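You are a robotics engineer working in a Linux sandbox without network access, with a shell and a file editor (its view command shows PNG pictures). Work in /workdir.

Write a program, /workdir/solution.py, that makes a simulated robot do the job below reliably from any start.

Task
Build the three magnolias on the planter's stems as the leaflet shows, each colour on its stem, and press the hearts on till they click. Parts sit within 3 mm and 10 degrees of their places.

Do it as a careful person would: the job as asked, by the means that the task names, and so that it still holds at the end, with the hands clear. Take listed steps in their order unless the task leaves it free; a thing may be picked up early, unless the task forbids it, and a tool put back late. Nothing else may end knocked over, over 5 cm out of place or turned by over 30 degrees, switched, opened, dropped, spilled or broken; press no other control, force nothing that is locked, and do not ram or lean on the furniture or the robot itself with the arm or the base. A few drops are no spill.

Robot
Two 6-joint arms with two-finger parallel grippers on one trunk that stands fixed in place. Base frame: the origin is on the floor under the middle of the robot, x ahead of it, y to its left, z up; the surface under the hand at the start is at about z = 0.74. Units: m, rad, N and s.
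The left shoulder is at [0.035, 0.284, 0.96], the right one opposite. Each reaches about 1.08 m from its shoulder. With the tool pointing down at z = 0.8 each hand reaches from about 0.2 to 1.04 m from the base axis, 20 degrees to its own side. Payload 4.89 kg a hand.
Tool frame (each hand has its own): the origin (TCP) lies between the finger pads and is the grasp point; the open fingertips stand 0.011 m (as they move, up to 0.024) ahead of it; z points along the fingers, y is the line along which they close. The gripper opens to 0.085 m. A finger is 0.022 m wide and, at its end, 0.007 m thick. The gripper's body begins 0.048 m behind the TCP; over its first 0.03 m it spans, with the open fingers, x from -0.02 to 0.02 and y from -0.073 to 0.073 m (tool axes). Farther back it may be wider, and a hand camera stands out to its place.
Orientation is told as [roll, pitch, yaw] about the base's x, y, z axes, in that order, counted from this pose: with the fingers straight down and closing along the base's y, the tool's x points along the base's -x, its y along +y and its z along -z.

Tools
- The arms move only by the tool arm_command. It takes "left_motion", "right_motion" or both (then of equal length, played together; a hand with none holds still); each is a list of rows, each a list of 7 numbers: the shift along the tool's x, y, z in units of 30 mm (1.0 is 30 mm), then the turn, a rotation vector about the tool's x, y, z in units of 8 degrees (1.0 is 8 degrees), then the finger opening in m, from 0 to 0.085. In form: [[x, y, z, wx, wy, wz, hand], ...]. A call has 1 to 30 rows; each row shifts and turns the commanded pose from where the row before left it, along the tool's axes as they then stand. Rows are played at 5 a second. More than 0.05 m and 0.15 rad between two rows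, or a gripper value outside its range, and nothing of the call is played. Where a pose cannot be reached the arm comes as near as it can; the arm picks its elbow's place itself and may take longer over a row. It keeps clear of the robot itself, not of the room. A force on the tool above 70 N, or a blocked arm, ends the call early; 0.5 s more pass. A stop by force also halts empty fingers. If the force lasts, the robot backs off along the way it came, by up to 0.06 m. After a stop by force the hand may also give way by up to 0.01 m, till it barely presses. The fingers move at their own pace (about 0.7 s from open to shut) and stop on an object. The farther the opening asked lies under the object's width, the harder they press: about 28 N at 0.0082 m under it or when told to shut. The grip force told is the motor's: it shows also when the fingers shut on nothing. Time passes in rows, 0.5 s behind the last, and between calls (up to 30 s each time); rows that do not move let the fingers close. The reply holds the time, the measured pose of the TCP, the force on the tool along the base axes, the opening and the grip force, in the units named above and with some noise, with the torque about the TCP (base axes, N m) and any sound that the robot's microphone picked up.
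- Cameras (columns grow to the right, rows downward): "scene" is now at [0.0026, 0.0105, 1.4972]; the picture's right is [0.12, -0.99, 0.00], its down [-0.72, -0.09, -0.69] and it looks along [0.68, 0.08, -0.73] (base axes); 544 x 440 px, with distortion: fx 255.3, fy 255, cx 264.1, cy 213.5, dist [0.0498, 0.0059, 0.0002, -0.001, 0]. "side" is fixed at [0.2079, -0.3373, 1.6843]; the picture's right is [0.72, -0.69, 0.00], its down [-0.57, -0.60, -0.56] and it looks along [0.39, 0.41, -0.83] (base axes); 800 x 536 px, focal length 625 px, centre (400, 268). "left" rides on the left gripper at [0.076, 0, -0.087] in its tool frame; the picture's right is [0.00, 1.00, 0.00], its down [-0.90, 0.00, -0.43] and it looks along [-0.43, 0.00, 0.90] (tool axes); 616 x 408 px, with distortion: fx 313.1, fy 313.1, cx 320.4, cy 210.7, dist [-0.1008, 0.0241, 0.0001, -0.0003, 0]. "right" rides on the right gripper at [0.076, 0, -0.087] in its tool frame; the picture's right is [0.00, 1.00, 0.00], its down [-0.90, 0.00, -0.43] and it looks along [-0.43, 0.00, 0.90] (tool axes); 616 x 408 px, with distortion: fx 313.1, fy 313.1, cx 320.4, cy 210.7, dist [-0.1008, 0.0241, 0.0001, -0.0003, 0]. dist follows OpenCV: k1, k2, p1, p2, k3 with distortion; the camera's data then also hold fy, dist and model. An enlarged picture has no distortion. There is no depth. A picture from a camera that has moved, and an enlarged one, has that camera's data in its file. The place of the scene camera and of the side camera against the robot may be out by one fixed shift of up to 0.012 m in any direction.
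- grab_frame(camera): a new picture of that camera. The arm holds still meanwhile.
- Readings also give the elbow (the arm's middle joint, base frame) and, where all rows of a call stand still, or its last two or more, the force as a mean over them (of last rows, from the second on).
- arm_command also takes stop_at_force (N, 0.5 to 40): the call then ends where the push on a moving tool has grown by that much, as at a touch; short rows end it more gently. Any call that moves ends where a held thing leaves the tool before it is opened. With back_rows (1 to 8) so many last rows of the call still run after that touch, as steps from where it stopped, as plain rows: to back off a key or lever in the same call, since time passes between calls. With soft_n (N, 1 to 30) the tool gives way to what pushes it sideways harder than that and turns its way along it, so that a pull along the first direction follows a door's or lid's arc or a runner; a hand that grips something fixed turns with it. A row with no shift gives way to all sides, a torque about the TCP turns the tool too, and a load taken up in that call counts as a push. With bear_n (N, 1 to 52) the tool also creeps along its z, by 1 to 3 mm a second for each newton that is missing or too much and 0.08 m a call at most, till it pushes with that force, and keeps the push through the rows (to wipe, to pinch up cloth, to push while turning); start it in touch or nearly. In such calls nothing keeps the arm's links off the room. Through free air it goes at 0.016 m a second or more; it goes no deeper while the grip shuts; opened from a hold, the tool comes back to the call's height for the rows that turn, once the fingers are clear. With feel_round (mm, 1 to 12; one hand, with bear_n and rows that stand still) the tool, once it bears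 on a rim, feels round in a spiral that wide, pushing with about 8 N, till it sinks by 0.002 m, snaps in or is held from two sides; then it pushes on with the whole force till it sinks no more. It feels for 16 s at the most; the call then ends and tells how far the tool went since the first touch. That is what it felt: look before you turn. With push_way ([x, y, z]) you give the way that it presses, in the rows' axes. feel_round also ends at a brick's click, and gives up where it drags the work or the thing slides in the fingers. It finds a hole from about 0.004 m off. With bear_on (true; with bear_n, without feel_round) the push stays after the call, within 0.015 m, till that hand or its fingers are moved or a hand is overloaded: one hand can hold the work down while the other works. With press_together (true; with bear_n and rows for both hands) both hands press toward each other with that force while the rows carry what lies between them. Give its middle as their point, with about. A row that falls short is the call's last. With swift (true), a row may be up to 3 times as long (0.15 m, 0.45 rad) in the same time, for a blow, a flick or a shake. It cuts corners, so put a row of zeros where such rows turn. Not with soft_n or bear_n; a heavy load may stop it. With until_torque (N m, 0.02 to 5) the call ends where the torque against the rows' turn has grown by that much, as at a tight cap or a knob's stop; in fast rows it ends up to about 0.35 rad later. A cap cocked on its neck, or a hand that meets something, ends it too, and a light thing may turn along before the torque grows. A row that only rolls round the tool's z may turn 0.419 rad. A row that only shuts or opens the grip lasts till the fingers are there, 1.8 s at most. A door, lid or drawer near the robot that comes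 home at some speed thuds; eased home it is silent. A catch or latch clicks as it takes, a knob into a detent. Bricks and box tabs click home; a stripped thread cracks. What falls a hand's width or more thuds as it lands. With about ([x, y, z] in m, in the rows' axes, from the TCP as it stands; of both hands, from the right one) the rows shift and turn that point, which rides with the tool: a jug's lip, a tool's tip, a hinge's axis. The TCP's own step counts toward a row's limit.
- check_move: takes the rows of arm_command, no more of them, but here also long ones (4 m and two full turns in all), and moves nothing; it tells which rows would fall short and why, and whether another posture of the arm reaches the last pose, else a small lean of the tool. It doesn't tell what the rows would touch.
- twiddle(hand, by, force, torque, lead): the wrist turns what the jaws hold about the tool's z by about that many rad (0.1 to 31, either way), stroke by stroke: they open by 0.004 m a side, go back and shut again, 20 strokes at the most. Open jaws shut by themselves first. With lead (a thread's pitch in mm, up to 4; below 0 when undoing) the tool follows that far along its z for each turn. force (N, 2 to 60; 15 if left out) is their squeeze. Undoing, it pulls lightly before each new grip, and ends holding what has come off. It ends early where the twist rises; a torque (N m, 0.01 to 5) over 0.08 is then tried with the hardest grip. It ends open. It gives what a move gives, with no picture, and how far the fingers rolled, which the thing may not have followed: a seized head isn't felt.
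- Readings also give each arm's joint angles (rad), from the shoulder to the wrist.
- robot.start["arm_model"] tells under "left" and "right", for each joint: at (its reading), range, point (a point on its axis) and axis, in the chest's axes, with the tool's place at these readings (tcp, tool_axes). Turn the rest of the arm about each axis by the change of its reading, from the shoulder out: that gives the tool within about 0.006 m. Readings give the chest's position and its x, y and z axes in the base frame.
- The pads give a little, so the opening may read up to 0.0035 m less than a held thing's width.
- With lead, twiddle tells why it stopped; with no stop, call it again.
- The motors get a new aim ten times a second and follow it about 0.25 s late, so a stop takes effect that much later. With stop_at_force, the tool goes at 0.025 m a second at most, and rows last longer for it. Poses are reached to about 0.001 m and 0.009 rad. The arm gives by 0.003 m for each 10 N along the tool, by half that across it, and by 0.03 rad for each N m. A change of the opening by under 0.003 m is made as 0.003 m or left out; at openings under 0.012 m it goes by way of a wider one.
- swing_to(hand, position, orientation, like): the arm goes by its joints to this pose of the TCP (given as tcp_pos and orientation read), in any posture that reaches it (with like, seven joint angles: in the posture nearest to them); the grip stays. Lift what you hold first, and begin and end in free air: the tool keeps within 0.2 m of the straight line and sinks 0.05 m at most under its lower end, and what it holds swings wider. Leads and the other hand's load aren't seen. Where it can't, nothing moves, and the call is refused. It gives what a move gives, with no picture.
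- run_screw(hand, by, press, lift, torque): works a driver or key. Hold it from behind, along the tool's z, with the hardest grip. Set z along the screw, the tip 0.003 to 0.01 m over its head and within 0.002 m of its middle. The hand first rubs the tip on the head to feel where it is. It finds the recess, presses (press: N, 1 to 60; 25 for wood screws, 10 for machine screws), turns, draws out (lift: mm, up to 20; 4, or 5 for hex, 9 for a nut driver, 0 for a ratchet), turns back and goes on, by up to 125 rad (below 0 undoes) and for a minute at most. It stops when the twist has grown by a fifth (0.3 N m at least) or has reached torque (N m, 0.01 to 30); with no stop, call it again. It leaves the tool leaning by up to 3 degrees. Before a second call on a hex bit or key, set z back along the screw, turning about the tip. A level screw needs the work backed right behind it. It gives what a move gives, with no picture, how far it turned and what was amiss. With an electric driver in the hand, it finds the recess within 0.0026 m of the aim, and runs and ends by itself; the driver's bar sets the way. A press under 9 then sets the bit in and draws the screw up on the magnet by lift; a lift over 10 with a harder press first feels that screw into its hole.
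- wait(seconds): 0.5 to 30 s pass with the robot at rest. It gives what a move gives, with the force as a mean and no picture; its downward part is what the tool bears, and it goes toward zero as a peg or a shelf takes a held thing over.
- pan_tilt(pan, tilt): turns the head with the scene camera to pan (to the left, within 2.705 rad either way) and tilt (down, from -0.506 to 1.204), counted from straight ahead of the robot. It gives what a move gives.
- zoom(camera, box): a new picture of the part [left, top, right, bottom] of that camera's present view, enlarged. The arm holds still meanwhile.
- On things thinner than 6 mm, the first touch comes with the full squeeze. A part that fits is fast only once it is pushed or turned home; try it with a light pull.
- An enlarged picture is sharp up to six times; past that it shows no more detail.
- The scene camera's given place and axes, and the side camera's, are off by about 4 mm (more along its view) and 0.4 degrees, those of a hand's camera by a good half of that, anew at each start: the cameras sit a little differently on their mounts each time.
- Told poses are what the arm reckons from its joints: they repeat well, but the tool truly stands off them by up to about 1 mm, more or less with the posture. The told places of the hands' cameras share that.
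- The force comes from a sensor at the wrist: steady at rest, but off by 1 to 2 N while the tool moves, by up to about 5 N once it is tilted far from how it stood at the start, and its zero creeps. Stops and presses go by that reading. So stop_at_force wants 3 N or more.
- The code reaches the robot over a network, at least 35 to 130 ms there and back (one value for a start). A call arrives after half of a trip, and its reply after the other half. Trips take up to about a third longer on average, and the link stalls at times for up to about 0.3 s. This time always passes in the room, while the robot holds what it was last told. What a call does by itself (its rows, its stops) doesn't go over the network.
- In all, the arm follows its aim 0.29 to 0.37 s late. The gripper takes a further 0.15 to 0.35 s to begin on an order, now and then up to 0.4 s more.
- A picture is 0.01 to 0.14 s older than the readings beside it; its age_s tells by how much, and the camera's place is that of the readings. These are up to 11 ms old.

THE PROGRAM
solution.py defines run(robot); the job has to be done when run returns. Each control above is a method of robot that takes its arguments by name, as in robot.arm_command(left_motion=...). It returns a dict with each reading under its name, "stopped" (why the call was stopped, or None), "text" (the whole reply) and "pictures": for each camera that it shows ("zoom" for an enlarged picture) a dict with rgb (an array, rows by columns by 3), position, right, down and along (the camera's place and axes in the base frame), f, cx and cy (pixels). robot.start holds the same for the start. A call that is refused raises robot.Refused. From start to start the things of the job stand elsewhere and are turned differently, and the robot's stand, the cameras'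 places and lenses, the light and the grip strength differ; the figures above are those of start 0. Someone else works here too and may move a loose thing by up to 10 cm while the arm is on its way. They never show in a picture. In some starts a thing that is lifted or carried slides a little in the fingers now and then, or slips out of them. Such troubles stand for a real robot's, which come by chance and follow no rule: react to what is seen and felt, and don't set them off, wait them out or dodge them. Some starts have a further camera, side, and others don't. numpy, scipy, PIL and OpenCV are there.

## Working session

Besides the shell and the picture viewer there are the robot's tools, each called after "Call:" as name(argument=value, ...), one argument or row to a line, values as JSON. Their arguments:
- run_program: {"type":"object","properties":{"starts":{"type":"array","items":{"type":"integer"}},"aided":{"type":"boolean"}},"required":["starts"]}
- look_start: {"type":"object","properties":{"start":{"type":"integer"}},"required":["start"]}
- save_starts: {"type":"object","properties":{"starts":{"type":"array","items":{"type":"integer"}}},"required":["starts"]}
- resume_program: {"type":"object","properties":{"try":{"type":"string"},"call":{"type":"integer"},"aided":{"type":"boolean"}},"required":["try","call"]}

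Start 0 reads:
clock: 0.0
left_tcp_pos: [0.525, 0.1964, 1.0102]
left_orientation: [0.0, 0.0, 0.0]
left_ft_force: [0.0, 0.0, 0.0]
left_ft_torque: [0.0, 0.0, 0.0]
left_finger_gap: 0.0852
left_gripper_force: 0.0
left_joint angles: [0.185, 0.068, 0.0, 1.847, 1.915, 1.571, 0.185]
left_elbow: [0.0871, 0.4081, 1.384]
right_tcp_pos: [0.6695, -0.2861, 1.0057]
right_orientation: [0.0, 0.002, -0.002]
right_ft_force: [0.0, 0.0, 0.0]
right_ft_torque: [0.0, 0.0, 0.0]
right_finger_gap: 0.0852
right_gripper_force: 0.1
right_joint angles: [0.0, 0.325, 0.0, 1.543, 1.866, 1.571, 0.002]
right_elbow: [0.1951, -0.4131, 1.363]
chest position: [0.0, 0.0001, 0.9598]
chest axes: [[1.0, -0.0002, 0.0], [0.0002, 1.0, 0.0], [0.0, 0.0, 1.0]]
head pan, tilt: [0.117, 0.812]
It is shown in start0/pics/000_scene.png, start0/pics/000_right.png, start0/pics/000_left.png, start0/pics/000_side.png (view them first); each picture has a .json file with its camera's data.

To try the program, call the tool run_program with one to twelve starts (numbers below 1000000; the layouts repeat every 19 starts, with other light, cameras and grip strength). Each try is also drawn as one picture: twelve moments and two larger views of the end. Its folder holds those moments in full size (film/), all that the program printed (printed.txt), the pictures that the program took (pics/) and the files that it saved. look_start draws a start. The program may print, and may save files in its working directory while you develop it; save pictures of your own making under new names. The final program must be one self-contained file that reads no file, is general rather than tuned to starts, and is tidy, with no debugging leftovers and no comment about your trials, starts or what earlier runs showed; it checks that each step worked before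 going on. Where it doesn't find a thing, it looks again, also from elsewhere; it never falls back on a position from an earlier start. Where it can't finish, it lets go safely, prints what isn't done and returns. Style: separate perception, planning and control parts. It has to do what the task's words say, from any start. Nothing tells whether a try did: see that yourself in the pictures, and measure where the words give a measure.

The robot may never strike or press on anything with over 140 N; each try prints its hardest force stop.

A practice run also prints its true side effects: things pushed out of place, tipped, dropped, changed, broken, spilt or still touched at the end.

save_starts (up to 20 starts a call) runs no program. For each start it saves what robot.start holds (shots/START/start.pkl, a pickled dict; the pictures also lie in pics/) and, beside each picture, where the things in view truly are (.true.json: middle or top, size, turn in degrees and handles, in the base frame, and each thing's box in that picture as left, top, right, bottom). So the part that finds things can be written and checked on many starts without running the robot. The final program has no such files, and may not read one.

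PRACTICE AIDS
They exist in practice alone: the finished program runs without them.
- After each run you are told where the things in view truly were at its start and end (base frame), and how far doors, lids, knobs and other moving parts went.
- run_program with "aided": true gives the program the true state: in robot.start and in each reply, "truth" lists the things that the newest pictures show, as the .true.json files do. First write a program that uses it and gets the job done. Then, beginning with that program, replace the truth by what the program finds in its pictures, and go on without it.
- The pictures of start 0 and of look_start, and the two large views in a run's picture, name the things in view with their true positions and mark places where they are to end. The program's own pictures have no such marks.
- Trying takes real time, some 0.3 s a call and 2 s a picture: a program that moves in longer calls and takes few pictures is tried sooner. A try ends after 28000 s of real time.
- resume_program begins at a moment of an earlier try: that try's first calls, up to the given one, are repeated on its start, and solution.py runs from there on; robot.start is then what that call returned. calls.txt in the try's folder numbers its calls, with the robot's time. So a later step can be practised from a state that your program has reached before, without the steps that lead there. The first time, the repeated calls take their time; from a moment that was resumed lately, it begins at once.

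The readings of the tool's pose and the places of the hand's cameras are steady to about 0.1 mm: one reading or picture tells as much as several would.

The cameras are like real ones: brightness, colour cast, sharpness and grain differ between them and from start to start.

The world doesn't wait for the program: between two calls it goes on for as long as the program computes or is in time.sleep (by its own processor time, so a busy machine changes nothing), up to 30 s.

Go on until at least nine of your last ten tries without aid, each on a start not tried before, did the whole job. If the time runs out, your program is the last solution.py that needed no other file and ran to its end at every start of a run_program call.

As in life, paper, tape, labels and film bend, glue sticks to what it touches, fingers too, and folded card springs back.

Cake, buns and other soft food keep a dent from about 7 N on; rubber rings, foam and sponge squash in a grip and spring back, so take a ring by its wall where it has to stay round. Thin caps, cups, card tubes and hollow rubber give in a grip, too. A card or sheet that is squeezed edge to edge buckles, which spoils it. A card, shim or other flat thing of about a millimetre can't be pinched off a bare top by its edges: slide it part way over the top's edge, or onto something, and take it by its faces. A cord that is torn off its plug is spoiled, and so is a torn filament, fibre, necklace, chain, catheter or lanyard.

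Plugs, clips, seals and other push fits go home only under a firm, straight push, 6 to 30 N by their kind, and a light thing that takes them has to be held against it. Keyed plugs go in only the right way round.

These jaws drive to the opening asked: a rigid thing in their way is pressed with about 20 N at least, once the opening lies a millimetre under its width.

```bash
cd /workdir; ls -laR . | head -50; cat start0/pics/*.json; nproc; free -g; python3 -c "import numpy, scipy, cv2, PIL; print(numpy.__version__, scipy.__version__, cv2.__version__, PIL.__version__)"
```

```text
.:
total 16
drwxr-xr-x  4 agent agent 4096 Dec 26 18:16 .
drwxr-xr-x 22 root  root  4096 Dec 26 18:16 ..
drwxr-xr-x  2 agent agent 4096 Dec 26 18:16 pics
drwxr-xr-x  3 agent agent 4096 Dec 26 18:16 start0

./pics:
total 8
drwxr-xr-x 2 agent agent 4096 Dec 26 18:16 .
drwxr-xr-x 4 agent agent 4096 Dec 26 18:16 ..

./start0:
total 12
drwxr-xr-x 3 agent agent 4096 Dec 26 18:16 .
drwxr-xr-x 4 agent agent 4096 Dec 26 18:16 ..
drwxr-xr-x 2 agent agent 4096 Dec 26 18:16 pics

./start0/pics:
total 1652
drwxr-xr-x 2 agent agent   4096 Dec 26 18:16 .
drwxr-xr-x 3 agent agent   4096 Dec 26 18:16 ..
-rw-r--r-- 1 agent agent    276 Jan  1  1970 000_left.json
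-rw-r--r-- 1 agent agent 394411 Jan  1  1970 000_left.png
-rw-r--r-- 1 agent agent    275 Jan  1  1970 000_right.json
-rw-r--r-- 1 agent agent 265428 Jan  1  1970 000_right.png
-rw-r--r-- 1 agent agent    274 Jan  1  1970 000_scene.json
-rw-r--r-- 1 agent agent 306845 Jan  1  1970 000_scene.png
-rw-r--r-- 1 agent agent    199 Jan  1  1970 000_side.json
-rw-r--r-- 1 agent agent 694784 Jan  1  1970 000_side.png
{"position": [0.4496, 0.1972, 1.0968], "right": [-0.0003, 1.0, -0.0003], "down": [0.9023, 0.0004, 0.4312], "along": [0.4312, -0.0002, -0.9023], "f": 313.1, "cx": 320.4, "cy": 210.7, "fy": 313.1, "dist": [-0.1008, 0.0241, 0.0001, -0.0003, 0], "model": "radial", "age_s": 0.044}{"position": [0.5943, -0.2867, 1.0929], "right": [0.0003, 1.0, -0.001], "down": [0.9036, 0.0002, 0.4283], "along": [0.4283, -0.0011, -0.9036], "f": 313.1, "cx": 320.4, "cy": 210.7, "fy": 313.1, "dist": [-0.1008, 0.0241, 0.0001, -0.0003, 0], "model": "radial", "age_s": 0.047}{"position": [0.0026, 0.0105, 1.4972], "right": [0.1172, -0.9931, 0.0], "down": [-0.7207, -0.0851, -0.688], "along": [0.6832, 0.0807, -0.7257], "f": 255.3, "cx": 264.1, "cy": 213.5, "fy": 255.0, "dist": [0.0498, 0.0059, 0.0002, -0.001, 0], "model": "radial", "age_s": 0.052}{"position": [0.2079, -0.3373, 1.6843], "right": [0.7235, -0.6903, 0.0], "down": [-0.5711, -0.5986, -0.5617], "along": [0.3877, 0.4064, -0.8274], "f": 625.3, "cx": 400.0, "cy": 268.0, "age_s": 0.042}2
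               total        used        free      shared  buff/cache   available
Mem:               3           0           3           0           0           3
Swap:              0           0           0
2.3.5 1.16.1 4.12.0 12.3.0
```

View /workdir/start0/pics/000_scene.png

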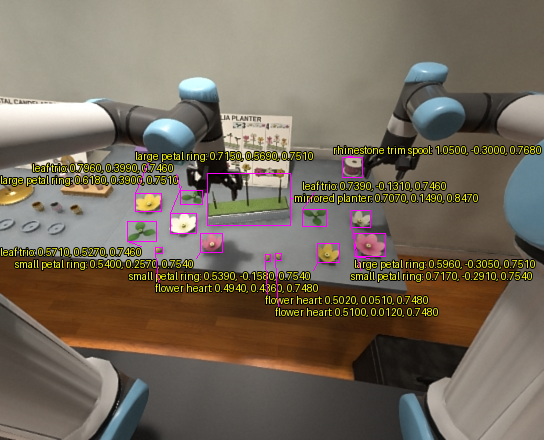

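View /workdir/start0/pics/000_side.png

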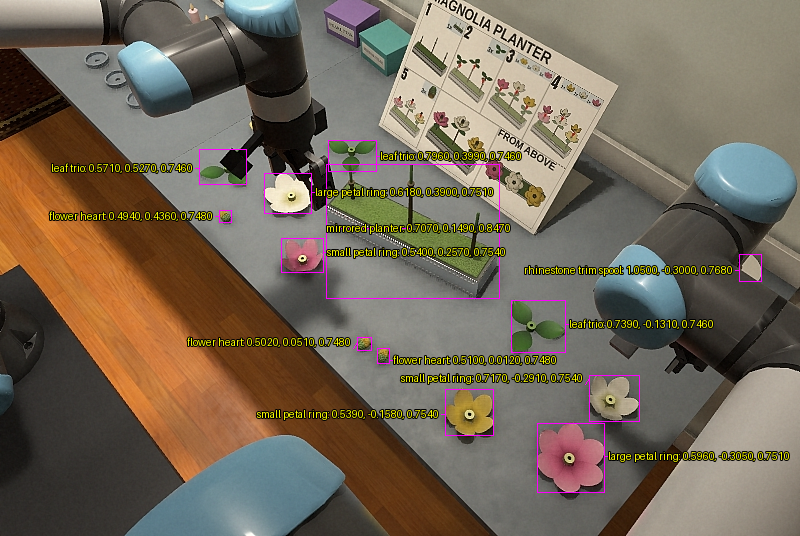

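View /workdir/start0/pics/000_left.png

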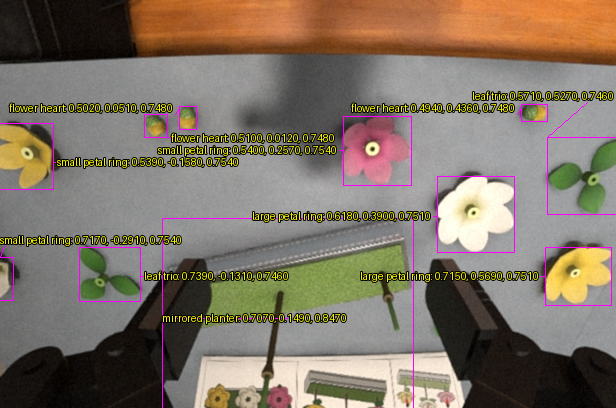

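View /workdir/start0/pics/000_right.png

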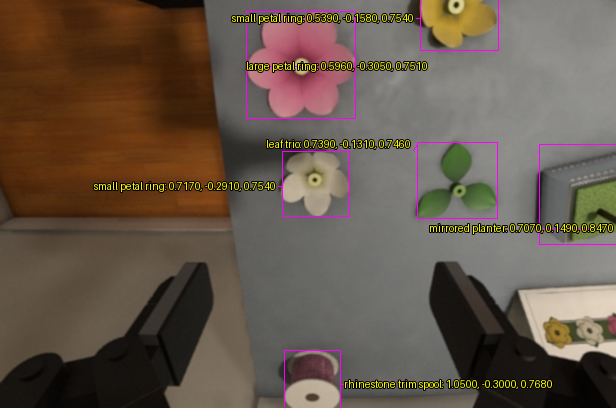

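Call:
save_starts(
  starts=[0,1,2,3,4,5,6,7,8,9,10,11,12,13,14,15,16,17,18],
)

```text
shots/0: start.pkl, pics/000_scene.true.json, pics/000_right.true.json, pics/000_left.true.json, pics/000_side.true.json
shots/1: start.pkl, pics/000_scene.true.json, pics/000_right.true.json, pics/000_left.true.json, pics/000_side.true.json
shots/2: start.pkl, pics/000_scene.true.json, pics/000_right.true.json, pics/000_left.true.json, pics/000_side.true.json
shots/3: start.pkl, pics/000_scene.true.json, pics/000_right.true.json, pics/000_left.true.json, pics/000_side.true.json
shots/4: start.pkl, pics/000_scene.true.json, pics/000_right.true.json, pics/000_left.true.json, pics/000_side.true.json
shots/5: start.pkl, pics/000_scene.true.json, pics/000_right.true.json, pics/000_left.true.json, pics/000_side.true.json
shots/6: start.pkl, pics/000_scene.true.json, pics/000_right.true.json, pics/000_left.true.json, pics/000_side.true.json
shots/7: start.pkl, pics/000_scene.true.json, pics/000_right.true.json, pics/000_left.true.json, pics/000_side.true.json
shots/8: start.pkl, pics/000_scene.true.json, pics/000_right.true.json, pics/000_left.true.json, pics/000_side.true.json
shots/9: start.pkl, pics/000_scene.true.json, pics/000_right.true.json, pics/000_left.true.json, pics/000_side.true.json
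shots/10: start.pkl, pics/000_scene.true.json, pics/000_right.true.json, pics/000_left.true.json, pics/000_side.true.json
shots/11: start.pkl, pics/000_scene.true.json, pics/000_right.true.json, pics/000_left.true.json, pics/000_side.true.json
shots/12: start.pkl, pics/000_scene.true.json, pics/000_right.true.json, pics/000_left.true.json, pics/000_side.true.json
shots/13: start.pkl, pics/000_scene.true.json, pics/000_right.true.json, pics/000_left.true.json, pics/000_side.true.json
shots/14: start.pkl, pics/000_scene.true.json, pics/000_right.true.json, pics/000_left.true.json, pics/000_side.true.json
shots/15: start.pkl, pics/000_scene.true.json, pics/000_right.true.json, pics/000_left.true.json, pics/000_side.true.json
shots/16: start.pkl, pics/000_scene.true.json, pics/000_right.true.json, pics/000_left.true.json, pics/000_side.true.json
shots/17: start.pkl, pics/000_scene.true.json, pics/000_right.true.json, pics/000_left.true.json, pics/000_side.true.json
shots/18: start.pkl, pics/000_scene.true.json, pics/000_right.true.json, pics/000_left.true.json, pics/000_side.true.json
```

```bash
cd /workdir; ls shots/0 shots/0/pics shots/1/pics; cat shots/0/pics/000_scene.true.json; echo; cat shots/0/pics/000_side.true.json; python3 -c "
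import pickle
d=pickle.load(open('shots/0/start.pkl','rb'))
for k,v in d.items():
    if k=='pictures':
        for c,p in v.items(): print(c,{a:(b if a!='rgb' else b.shape) for a,b in p.items()})
    else: print(k,repr(v))
"
```

```text
shots/0:
pics
start.pkl

shots/0/pics:
000_left.json
000_left.png
000_left.true.json
000_right.json
000_right.png
000_right.true.json
000_scene.json
000_scene.png
000_scene.true.json
000_side.json
000_side.png
000_side.true.json

shots/1/pics:
000_left.json
000_left.png
000_left.true.json
000_right.json
000_right.png
000_right.true.json
000_scene.json
000_scene.png
000_scene.true.json
000_side.json
000_side.png
000_side.true.json
{"time_s": 0.0, "things": [{"name": "mirrored planter", "centre": [0.707, 0.149, 0.847], "size": [0.32, 0.08, 0.214], "yaw": -76.0, "tilt": 0, "foot_top_z": [0.74, 0.954], "box": [207, 173, 290, 225]}, {"name": "leaf trio", "centre": [0.571, 0.527, 0.746], "size": [0.092, 0.101, 0.012], "yaw": -90.0, "tilt": 0, "foot_top_z": [0.74, 0.752], "box": [127, 221, 156, 241]}, {"name": "large petal ring", "centre": [0.596, -0.305, 0.751], "size": [0.106, 0.096, 0.023], "yaw": 93.0, "tilt": 0, "foot_top_z": [0.74, 0.763], "box": [354, 233, 385, 256]}, {"name": "small petal ring", "centre": [0.54, 0.257, 0.754], "size": [0.073, 0.075, 0.029], "yaw": 19.0, "tilt": 0, "foot_top_z": [0.74, 0.769], "box": [200, 233, 222, 252]}, {"name": "leaf trio", "centre": [0.739, -0.131, 0.746], "size": [0.092, 0.101, 0.012], "yaw": -50.0, "tilt": 0, "foot_top_z": [0.74, 0.752], "box": [302, 209, 326, 226]}, {"name": "large petal ring", "centre": [0.618, 0.39, 0.751], "size": [0.106, 0.096, 0.023], "yaw": -166.0, "tilt": 0, "foot_top_z": [0.74, 0.763], "box": [170, 213, 196, 233]}, {"name": "small petal ring", "centre": [0.717, -0.291, 0.754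], "size": [0.073, 0.075, 0.029], "yaw": 77.0, "tilt": 0, "foot_top_z": [0.74, 0.769], "box": [351, 210, 370, 227]}, {"name": "leaf trio", "centre": [0.796, 0.399, 0.746], "size": [0.092, 0.101, 0.012], "yaw": -14.0, "tilt": 0, "foot_top_z": [0.74, 0.752], "box": [180, 190, 202, 204]}, {"name": "large petal ring", "centre": [0.715, 0.569, 0.751], "size": [0.106, 0.096, 0.023], "yaw": -157.0, "tilt": 0, "foot_top_z": [0.74, 0.763], "box": [135, 193, 161, 211]}, {"name": "small petal ring", "centre": [0.539, -0.158, 0.754], "size": [0.073, 0.075, 0.029], "yaw": -81.0, "tilt": 0, "foot_top_z": [0.74, 0.769], "box": [317, 243, 339, 262]}, {"name": "flower heart", "centre": [0.494, 0.436, 0.748], "size": [0.016, 0.016, 0.022], "yaw": -94.0, "tilt": 90, "foot_top_z": [0.74, 0.756], "box": [155, 247, 162, 253]}, {"name": "flower heart", "centre": [0.502, 0.051, 0.748], "size": [0.016, 0.016, 0.022], "yaw": 172.0, "tilt": 90, "foot_top_z": [0.74, 0.756], "box": [265, 254, 270, 261]}, {"name": "flower heart", "centre": [0.51, 0.012, 0.748], "size": [0.016, 0.016, 0.022], "yaw": -153.0, "tilt": 90, "foot_top_z": [0.74, 0.756], "box": [275, 253, 281, 260]}, {"name": "rhinestone trim spool", "centre": [1.05, -0.3, 0.768], "size": [0.084, 0.084, 0.056], "yaw": -90.0, "tilt": 0, "foot_top_z": [0.74, 0.796], "box": [342, 157, 362, 177]}]}
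{"time_s": 0.0, "things": [{"name": "mirrored planter", "centre": [0.707, 0.149, 0.847], "size": [0.32, 0.08, 0.214], "yaw": -76.0, "tilt": 0, "foot_top_z": [0.74, 0.954], "box": [326, 164, 499, 298]}, {"name": "leaf trio", "centre": [0.571, 0.527, 0.746], "size": [0.092, 0.101, 0.012], "yaw": -90.0, "tilt": 0, "foot_top_z": [0.74, 0.752], "box": [199, 149, 246, 184]}, {"name": "large petal ring", "centre": [0.596, -0.305, 0.751], "size": [0.106, 0.096, 0.023], "yaw": 93.0, "tilt": 0, "foot_top_z": [0.74, 0.763], "box": [537, 423, 604, 492]}, {"name": "small petal ring", "centre": [0.54, 0.257, 0.754], "size": [0.073, 0.075, 0.029], "yaw": 19.0, "tilt": 0, "foot_top_z": [0.74, 0.769], "box": [281, 238, 323, 272]}, {"name": "leaf trio", "centre": [0.739, -0.131, 0.746], "size": [0.092, 0.101, 0.012], "yaw": -50.0, "tilt": 0, "foot_top_z": [0.74, 0.752], "box": [511, 300, 565, 352]}, {"name": "large petal ring", "centre": [0.618, 0.39, 0.751], "size": [0.106, 0.096, 0.023], "yaw": -166.0, "tilt": 0, "foot_top_z": [0.74, 0.763], "box": [264, 173, 311, 213]}, {"name": "small petal ring", "centre": [0.717, -0.291, 0.754], "size": [0.073, 0.075, 0.029], "yaw": 77.0, "tilt": 0, "foot_top_z": [0.74, 0.769], "box": [589, 375, 639, 421]}, {"name": "leaf trio", "centre": [0.796, 0.399, 0.746], "size": [0.092, 0.101, 0.012], "yaw": -14.0, "tilt": 0, "foot_top_z": [0.74, 0.752], "box": [328, 140, 376, 171]}, {"name": "large petal ring", "centre": [0.715, 0.569, 0.751], "size": [0.106, 0.096, 0.023], "yaw": -157.0, "tilt": 0, "foot_top_z": [0.74, 0.763]}, {"name": "small petal ring", "centre": [0.539, -0.158, 0.754], "size": [0.073, 0.075, 0.029], "yaw": -81.0, "tilt": 0, "foot_top_z": [0.74, 0.769], "box": [445, 389, 493, 435]}, {"name": "flower heart", "centre": [0.494, 0.436, 0.748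], "size": [0.016, 0.016, 0.022], "yaw": -94.0, "tilt": 90, "foot_top_z": [0.74, 0.756], "box": [219, 210, 231, 222]}, {"name": "flower heart", "centre": [0.502, 0.051, 0.748], "size": [0.016, 0.016, 0.022], "yaw": 172.0, "tilt": 90, "foot_top_z": [0.74, 0.756], "box": [357, 337, 371, 350]}, {"name": "flower heart", "centre": [0.51, 0.012, 0.748], "size": [0.016, 0.016, 0.022], "yaw": -153.0, "tilt": 90, "foot_top_z": [0.74, 0.756], "box": [377, 348, 389, 363]}, {"name": "rhinestone trim spool", "centre": [1.05, -0.3, 0.768], "size": [0.084, 0.084, 0.056], "yaw": -90.0, "tilt": 0, "foot_top_z": [0.74, 0.796], "box": [739, 254, 761, 281]}]}stopped None
text 'clock: 0.0\nleft_tcp_pos: [0.525, 0.1964, 1.0102]\nleft_orientation: [0.0, 0.0, 0.0]\nleft_ft_force: [0.0, 0.0, 0.0]\nleft_ft_torque: [0.0, 0.0, 0.0]\nleft_finger_gap: 0.0852\nleft_gripper_force: 0.0\nleft_joint angles: [0.185, 0.068, 0.0, 1.847, 1.915, 1.571, 0.185]\nleft_elbow: [0.0871, 0.4081, 1.384]\nright_tcp_pos: [0.6695, -0.2861, 1.0057]\nright_orientation: [0.0, 0.002, -0.002]\nright_ft_force: [0.0, 0.0, 0.0]\nright_ft_torque: [0.0, 0.0, 0.0]\nright_finger_gap: 0.0852\nright_gripper_force: 0.1\nright_joint angles: [0.0, 0.325, 0.0, 1.543, 1.866, 1.571, 0.002]\nright_elbow: [0.1951, -0.4131, 1.363]\nchest position: [0.0, 0.0001, 0.9598]\nchest axes: [[1.0, -0.0002, 0.0], [0.0002, 1.0, 0.0], [0.0, 0.0, 1.0]]\nhead pan, tilt: [0.117, 0.812]'
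clock 0.0
left_tcp_pos [0.525, 0.1964, 1.0102]
left_orientation [0.0, 0.0, 0.0]
left_ft_force [0.0, 0.0, 0.0]
left_ft_torque [0.0, 0.0, 0.0]
left_finger_gap 0.0852
left_gripper_force 0.0
left_joint angles [0.185, 0.068, 0.0, 1.847, 1.915, 1.571, 0.185]
left_elbow [0.0871, 0.4081, 1.384]
right_tcp_pos [0.6695, -0.2861, 1.0057]
right_orientation [0.0, 0.002, -0.002]
right_ft_force [0.0, 0.0, 0.0]
right_ft_torque [0.0, 0.0, 0.0]
right_finger_gap 0.0852
right_gripper_force 0.1
right_joint angles [0.0, 0.325, 0.0, 1.543, 1.866, 1.571, 0.002]
right_elbow [0.1951, -0.4131, 1.363]
chest position [0.0, 0.0001, 0.9598]
chest axes [[1.0, -0.0002, 0.0], [0.0002, 1.0, 0.0], [0.0, 0.0, 1.0]]
head pan, tilt [0.117, 0.812]
scene {'position': array([0.0026, 0.0105, 1.4972]), 'right': array([ 0.1172, -0.9931,  0.    ]), 'down': array([-0.7207, -0.0851, -0.688 ]), 'along': array([ 0.6832,  0.0807, -0.7257]), 'f': 255.3, 'cx': 264.1, 'cy': 213.5, 'fy': 255.0, 'dist': array([ 0.0498,  0.0059,  0.0002, -0.001 ,  0.    ]), 'model': 'radial', 'age_s': 0.052, 'rgb': (440, 544, 3)}
right {'position': array([ 0.5943, -0.2867,  1.0929]), 'right': array([ 3.e-04,  1.e+00, -1.e-03]), 'down': array([9.036e-01, 2.000e-04, 4.283e-01]), 'along': array([ 0.4283, -0.0011, -0.9036]), 'f': 313.1, 'cx': 320.4, 'cy': 210.7, 'fy': 313.1, 'dist': array([-1.008e-01,  2.410e-02,  1.000e-04, -3.000e-04,  0.000e+00]), 'model': 'radial', 'age_s': 0.047, 'rgb': (408, 616, 3)}
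left {'position': array([0.4496, 0.1972, 1.0968]), 'right': array([-3.e-04,  1.e+00, -3.e-04]), 'down': array([9.023e-01, 4.000e-04, 4.312e-01]), 'along': array([ 4.312e-01, -2.000e-04, -9.023e-01]), 'f': 313.1, 'cx': 320.4, 'cy': 210.7, 'fy': 313.1, 'dist': array([-1.008e-01,  2.410e-02,  1.000e-04, -3.000e-04,  0.000e+00]), 'model': 'radial', 'age_s': 0.044, 'rgb': (408, 616, 3)}
side {'position': array([ 0.2079, -0.3373,  1.6843]), 'right': array([ 0.7235, -0.6903,  0.    ]), 'down': array([-0.5711, -0.5986, -0.5617]), 'along': array([ 0.3877,  0.4064, -0.8274]), 'f': 625.3, 'cx': 400.0, 'cy': 268.0, 'age_s': 0.042, 'rgb': (536, 800, 3)}
arm_model {'left': {'at': [0.18518, 0.06859, 0.0, 1.84569, 1.91463, 1.5708, 0.18483], 'range': [[-2.96706, 2.96706], [-1.65806, 1.95477], [0.0, 0.0], [0.03491, 2.86234], [-1.15192, 4.76475], [-2.96706, 2.96706], [-3.05433, 3.05433]], 'point': [[0.06, 0.42, 0.0], [0.0346, 0.2844, 0.0], [0.0346, 0.2844, 0.0], [0.0873, 0.4078, 0.424], [0.4501, 0.3398, 0.292], [0.4267, 0.215, 0.292], [0.525, 0.1965, 0.192]], 'axis': [[0.0, 0.0, -1.0], [0.1842, 0.9829, 0.0], [0.0, 0.0, 0.0], [0.1842, 0.9829, 0.0], [-0.1842, -0.9829, 0.0], [0.9829, -0.1842, 0.0003], [-0.0003, 0.0001, 1.0]], 'slides': [False, False, False, False, False, False, False], 'tcp': [0.5251, 0.1965, 0.05], 'tool_axes': [[-1.0, 0.0003, -0.0003], [0.0003, 1.0, -0.0001], [0.0003, -0.0001, -1.0]]}, 'right': {'at': [0.00017, 0.32463, 0.0, 1.54322, 1.86506, 1.57132, 0.00105], 'range': [[-2.96706, 2.96706], [-1.65806, 1.95477], [0.0, 0.0], [0.03491, 2.86234], [-1.15192, 4.76475], [-2.96706, 2.96706], [-3.05433, 3.05433]], 'point': [[0.06, -0.42, 0.0], [0.06, -0.282, 0.0], [0.06, -0.282, 0.0], [0.1955, -0.413, 0.4028], [0.5704, -0.4129, 0.2881], [0.5703, -0.2859, 0.2881], [0.6701, -0.2859,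 0.1878]], 'axis': [[0.0, 0.0, 1.0], [-0.0002, 1.0, 0.0], [0.0, 0.0, 0.0], [-0.0002, 1.0, 0.0], [0.0002, -1.0, 0.0], [-1.0, -0.0002, 0.0026], [-0.0026, -0.0006, -1.0]], 'slides': [False, False, False, False, False, False, False], 'tcp': [0.6697, -0.286, 0.0458], 'tool_axes': [[-1.0, 0.0008, 0.0026], [0.0008, 1.0, -0.0006], [-0.0026, -0.0006, -1.0]]}}
```

View /workdir/shots/0/pics/000_side.png

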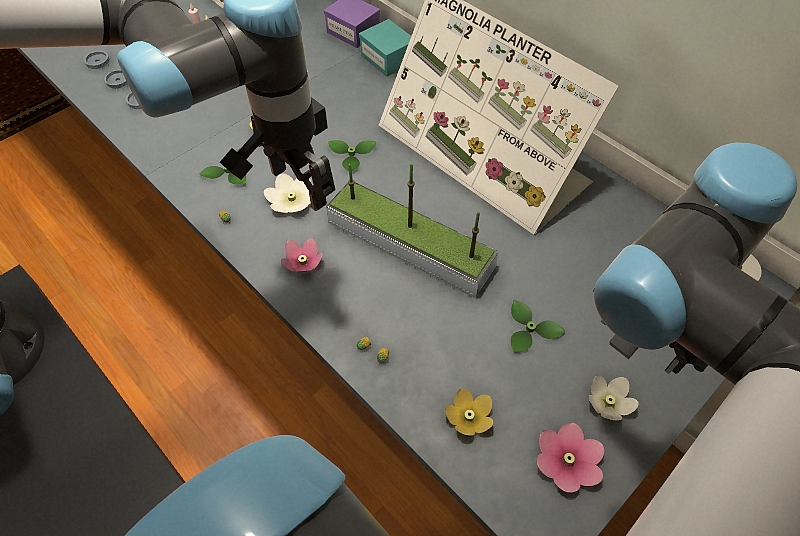

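```bash
cd /workdir; mkdir -p v; cat > dev_montage.py <<'E'
import sys,cv2,numpy as np
def montage(ims,cols,out,scale=1.0):
    ims=[cv2.resize(i,None,fx=scale,fy=scale,interpolation=cv2.INTER_AREA if scale<1 else cv2.INTER_CUBIC) for i in ims]
    h=max(i.shape[0] for i in ims); w=max(i.shape[1] for i in ims)
    rows=(len(ims)+cols-1)//cols
    M=np.zeros((rows*h,cols*w,3),np.uint8)
    for k,i in enumerate(ims):
        M[k//cols*h:k//cols*h+i.shape[0],k%cols*w:k%cols*w+i.shape[1]]=i
    cv2.imwrite(out,M)
if __name__=='__main__':
    montage([cv2.imread(p) for p in sys.argv[4:]],int(sys.argv[2]),sys.argv[1],float(sys.argv[3]))
E
python3 - <<'E'
import json,pickle,glob,cv2
from dev_montage import montage
for s in range(19):
    d=pickle.load(open(f'shots/{s}/start.pkl','rb'))
    th={}
    for f in glob.glob(f'shots/{s}/pics/*.true.json'):
        for t in json.load(open(f))['things']:
            th[(t['name'],tuple(t['centre']))]=t
    print('START',s,list(d['pictures']),d['left_tcp_pos'],d['right_tcp_pos'],d['head pan, tilt'],d['chest position'])
    short={'mirrored planter':'P','leaf trio':'leaf','large petal ring':'L','small petal ring':'S','flower heart':'H'}
    print('  ',' '.join(f"{short.get(k[0],k[0])}({k[1][0]:.2f},{k[1][1]:.2f}"+(f",{k[1][2]},{t['yaw']},{t['size']}" if k[0].startswith('mirr') else '')+(f",t{t['tilt']}" if k[0].startswith('flower') else '')+")" for k,t in sorted(th.items())))
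ims=[]
for s in range(1,19):
    i=cv2.imread(f'shots/{s}/pics/000_scene.png'); cv2.putText(i,str(s),(5,30),0,1,(0,255,255),2); ims.append(i[:340])
montage(ims[:9],3,'v/a.png'); montage(ims[9:],3,'v/b.png')
E
```

```text
START 0 ['scene', 'right', 'left', 'side'] [0.525, 0.1964, 1.0102] [0.6695, -0.2861, 1.0057] [0.117, 0.812] [0.0, 0.0001, 0.9598]
   H(0.49,0.44,t90) H(0.50,0.05,t90) H(0.51,0.01,t90) L(0.60,-0.30) L(0.62,0.39) L(0.71,0.57) leaf(0.57,0.53) leaf(0.74,-0.13) leaf(0.80,0.40) P(0.71,0.15,0.847,-76.0,[0.32, 0.08, 0.214]) rhinestone trim spool(1.05,-0.30) S(0.54,-0.16) S(0.54,0.26) S(0.72,-0.29)
START 1 ['scene', 'right', 'left', 'side'] [0.5149, 0.2218, 1.0843] [0.5195, -0.2109, 1.0213] [0.11, 0.768] [-0.0001, 0.0, 0.9598]
   H(0.60,-0.07,t90) H(0.76,0.16,t90) H(0.76,0.04,t90) L(0.62,-0.28) L(0.67,0.38) L(0.84,0.60) leaf(0.65,0.56) leaf(0.75,-0.08) leaf(0.84,0.44) P(0.85,0.17,0.847,-95.0,[0.32, 0.08, 0.214]) S(0.61,-0.14) S(0.67,0.23) S(0.77,-0.31)
START 2 ['scene', 'right', 'left', 'side'] [0.5223, 0.2983, 1.0463] [0.5455, -0.1276, 1.0463] [0.325, 0.684] [-0.0, -0.0002, 0.96]
   H(0.56,0.35,t90) H(0.63,-0.03,t90) H(0.66,0.39,t90) L(0.62,0.49) L(0.65,-0.13) L(0.77,0.65) leaf(0.63,0.64) leaf(0.81,-0.04) leaf(0.91,0.51) P(0.82,0.26,0.847,-88.0,[0.32, 0.08, 0.214]) S(0.58,0.25) S(0.67,0.05) S(0.79,-0.19)
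START 3 ['scene', 'right', 'left', 'side'] [0.5009, 0.3468, 1.1023] [0.6005, -0.1361, 1.0374] [0.213, 0.836] [0.0001, 0.0001, 0.9602]
   H(0.54,0.32,t90) H(0.61,0.16,t90) H(0.78,0.30,t90) L(0.51,0.44) L(0.55,-0.16) L(0.70,0.61) leaf(0.53,0.59) leaf(0.68,0.46) leaf(0.76,-0.08) P(0.69,0.20,0.847,-90.0,[0.32, 0.08, 0.214]) S(0.47,0.17) S(0.57,-0.03) S(0.71,-0.25)
START 4 ['scene', 'right', 'left', 'side'] [0.6066, 0.3965, 1.0511] [0.6098, -0.2191, 1.0847] [0.143, 0.826] [-0.0001, 0.0, 0.96]
   H(0.59,0.11,t90) H(0.61,0.05,t90) H(0.64,0.28,t90) L(0.51,-0.23) L(0.63,0.45) L(0.75,0.69) leaf(0.58,0.57) leaf(0.76,0.49) leaf(0.78,-0.11) magnolia leaflet(0.95,0.27) P(0.75,0.21,0.847,-87.0,[0.32, 0.08, 0.214]) S(0.53,0.26) S(0.60,-0.03) S(0.72,-0.25)
START 5 ['scene', 'right', 'left', 'side'] [0.53, 0.4212, 1.1099] [0.5509, -0.1002, 1.1021] [0.171, 0.7] [-0.0001, -0.0001, 0.96]
   H(0.66,0.04,t90) H(0.67,0.11,t90) H(0.72,0.03,t90) L(0.72,0.42) L(0.81,-0.18) L(0.83,0.67) leaf(0.67,0.61) leaf(0.90,-0.00) leaf(0.90,0.51) P(0.91,0.27,0.847,-82.0,[0.32, 0.08, 0.214]) S(0.64,-0.13) S(0.65,0.30) S(0.77,0.15)
START 6 ['scene', 'right', 'left', 'side'] [0.5248, 0.1983, 1.1025] [0.5327, -0.1742, 1.0517] [0.056, 0.806] [-0.0001, -0.0001, 0.9599]
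   H(0.54,0.18,t90) H(0.64,0.16,t90) H(0.83,0.07,t90) L(0.53,-0.39) L(0.61,0.28) L(0.84,0.45) leaf(0.53,0.45) leaf(0.71,-0.18) leaf(0.77,0.28) P(0.74,0.06,0.847,-90.0,[0.32, 0.08, 0.214]) S(0.51,-0.04) S(0.55,0.07) S(0.56,-0.20)
START 7 ['scene', 'right', 'left', 'side'] [0.6868, 0.2287, 1.022] [0.6566, -0.3329, 1.0204] [0.075, 0.845] [0.0002, 0.0001, 0.9599]
   H(0.43,-0.05,t90) H(0.48,-0.22,t90) H(0.62,-0.01,t90) L(0.50,-0.33) L(0.54,0.35) L(0.68,0.49) leaf(0.53,0.51) leaf(0.70,-0.19) leaf(0.76,0.30) magnolia leaflet(0.93,0.14) P(0.58,0.08,0.847,-6.0,[0.32, 0.08, 0.214]) rhinestone trim spool(1.00,-0.35) S(0.52,-0.15) S(0.56,0.21) S(0.81,-0.31)
START 8 ['scene', 'right', 'left', 'side'] [0.6824, 0.2801, 1.0488] [0.6578, -0.4385, 1.1069] [0.044, 0.822] [-0.0001, 0.0001, 0.96]
   H(0.50,0.10,t90) H(0.58,0.33,t90) H(0.84,-0.02,t90) L(0.63,0.21) L(0.64,-0.38) L(0.81,0.49) leaf(0.61,0.42) leaf(0.66,-0.23) leaf(0.79,0.32) P(0.76,0.04,0.847,-90.0,[0.32, 0.08, 0.214]) S(0.50,-0.03) S(0.60,-0.02) S(0.84,-0.40)
START 9 ['scene', 'right', 'left', 'side'] [0.5503, 0.2459, 1.106] [0.527, -0.1916, 1.0739] [0.126, 0.778] [0.0001, -0.0002, 0.9598]
   H(0.55,0.02,t90) H(0.87,0.22,t90) H(0.89,0.14,t90) L(0.63,0.29) L(0.66,-0.17) L(0.85,0.69) leaf(0.63,0.45) leaf(0.83,0.47) leaf(0.89,-0.09) P(0.80,0.20,0.847,-90.0,[0.32, 0.08, 0.214]) S(0.56,0.11) S(0.69,-0.02) S(0.81,-0.25)
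START 10 ['scene', 'right', 'left', 'side'] [0.5502, 0.2597, 1.0156] [0.5485, -0.1148, 1.0162] [0.082, 0.742] [-0.0001, 0.0001, 0.96]
   H(0.61,0.31,t90) H(0.62,0.23,t90) H(0.71,0.15,t90) L(0.68,-0.26) L(0.70,0.45) L(0.92,0.61) leaf(0.74,0.64) leaf(0.83,-0.08) leaf(0.85,0.45) P(0.86,0.21,0.847,-90.0,[0.32, 0.08, 0.214]) S(0.68,-0.06) S(0.74,0.24) S(0.92,-0.20)
START 11 ['scene', 'right', 'left', 'side'] [0.5287, 0.1861, 1.0421] [0.5226, -0.2024, 1.0349] [0.086, 0.853] [-0.0, -0.0002, 0.96]
   H(0.44,0.01,t90) H(0.48,-0.20,t90) H(0.77,0.04,t90) L(0.52,0.11) L(0.53,-0.34) L(0.79,0.51) leaf(0.59,0.53) leaf(0.70,0.37) leaf(0.72,-0.17) P(0.66,0.11,0.847,-81.0,[0.32, 0.08, 0.214]) S(0.51,0.27) S(0.52,-0.11) S(0.73,-0.36)
START 12 ['scene', 'right', 'left', 'side'] [0.6376, 0.3209, 1.0691] [0.6913, -0.2733, 1.0092] [0.119, 0.803] [-0.0002, -0.0, 0.96]
   H(0.49,0.11,t90) H(0.60,-0.12,t90) H(0.84,0.32,t90) L(0.56,0.23) L(0.57,-0.25) L(0.79,0.65) leaf(0.56,0.48) leaf(0.76,-0.10) leaf(0.89,0.44) P(0.77,0.22,0.847,-91.0,[0.32, 0.08, 0.214]) rhinestone trim spool(1.05,-0.25) S(0.54,-0.05) S(0.65,0.08) S(0.84,-0.24)
START 13 ['scene', 'right', 'left', 'side'] [0.5312, 0.2847, 1.0448] [0.5387, -0.1559, 1.0734] [0.195, 0.876] [0.0, 0.0001, 0.96]
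   H(0.63,0.15,t90) H(0.68,-0.19,t90) H(0.81,0.10,t90) L(0.53,-0.28) L(0.54,0.42) L(0.73,0.70) leaf(0.57,0.57) leaf(0.77,0.45) leaf(0.83,-0.09) P(0.73,0.21,0.847,-95.0,[0.32, 0.08, 0.214]) S(0.53,0.25) S(0.59,-0.01) S(0.80,-0.26)
START 14 ['scene', 'right', 'left', 'side'] [0.5918, 0.1971, 1.0661] [0.6134, -0.2333, 1.0716] [0.29, 0.621] [-0.0, -0.0, 0.96]
   H(0.68,0.17,t90) H(0.80,-0.10,t90) H(0.98,0.20,t90) L(0.70,-0.22) L(0.77,0.35) L(0.91,0.53) leaf(0.71,0.49) leaf(0.92,-0.15) leaf(0.95,0.37) P(0.89,0.08,0.847,-94.0,[0.32, 0.08, 0.214]) S(0.72,-0.08) S(0.76,0.14) S(1.02,-0.33)
START 15 ['scene', 'right', 'left', 'side'] [0.5338, 0.1709, 1.1076] [0.6045, -0.2955, 1.0214] [-0.019, 0.672] [0.0001, 0.0001, 0.96]
   H(0.75,-0.02,t90) H(0.76,-0.07,t90) H(0.81,0.23,t90) L(0.64,0.23) L(0.66,-0.27) L(0.88,0.53) leaf(0.69,0.41) leaf(0.83,-0.21) leaf(0.91,0.38) P(0.90,0.10,0.847,-89.0,[0.32, 0.08, 0.214]) S(0.64,-0.04) S(0.72,0.12) S(0.91,-0.33)
START 16 ['scene', 'right', 'left', 'side'] [0.4987, 0.2556, 1.0514] [0.6209, -0.2403, 1.1062] [0.091, 0.843] [0.0001, 0.0001, 0.9601]
   H(0.43,-0.06,t90) H(0.46,-0.10,t90) H(0.56,-0.10,t90) L(0.53,-0.21) L(0.57,0.37) L(0.77,0.56) leaf(0.62,0.54) leaf(0.68,-0.08) leaf(0.72,0.40) P(0.73,0.16,0.847,-83.0,[0.32, 0.08, 0.214]) S(0.57,0.22) S(0.66,-0.34) S(0.70,-0.21)
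START 17 ['scene', 'right', 'left', 'side'] [0.6515, 0.1732, 1.0387] [0.6315, -0.2947, 1.0886] [0.044, 0.766] [0.0001, 0.0002, 0.9602]
   H(0.53,0.23,t90) H(0.68,-0.19,t90) H(0.73,0.12,t90) L(0.59,-0.36) L(0.64,0.35) L(0.82,0.54) leaf(0.61,0.49) leaf(0.79,-0.20) leaf(0.82,0.36) magnolia leaflet(1.05,0.18) P(0.81,0.11,0.847,-84.0,[0.32, 0.08, 0.214]) S(0.59,-0.10) S(0.60,0.09) S(0.74,-0.37)
START 18 ['scene', 'right', 'left', 'side'] [0.6922, 0.3349, 1.0067] [0.5685, -0.1796, 1.06] [0.23, 0.859] [0.0001, -0.0001, 0.96]
   H(0.43,0.17,t90) H(0.48,0.10,t90) H(0.78,0.24,t90) L(0.49,-0.21) L(0.50,0.43) L(0.67,0.60) leaf(0.50,0.57) leaf(0.71,0.45) leaf(0.75,-0.09) magnolia leaflet(0.92,0.27) P(0.68,0.20,0.847,-90.0,[0.32, 0.08, 0.214]) S(0.49,-0.07) S(0.51,0.23) S(0.79,-0.28)
```

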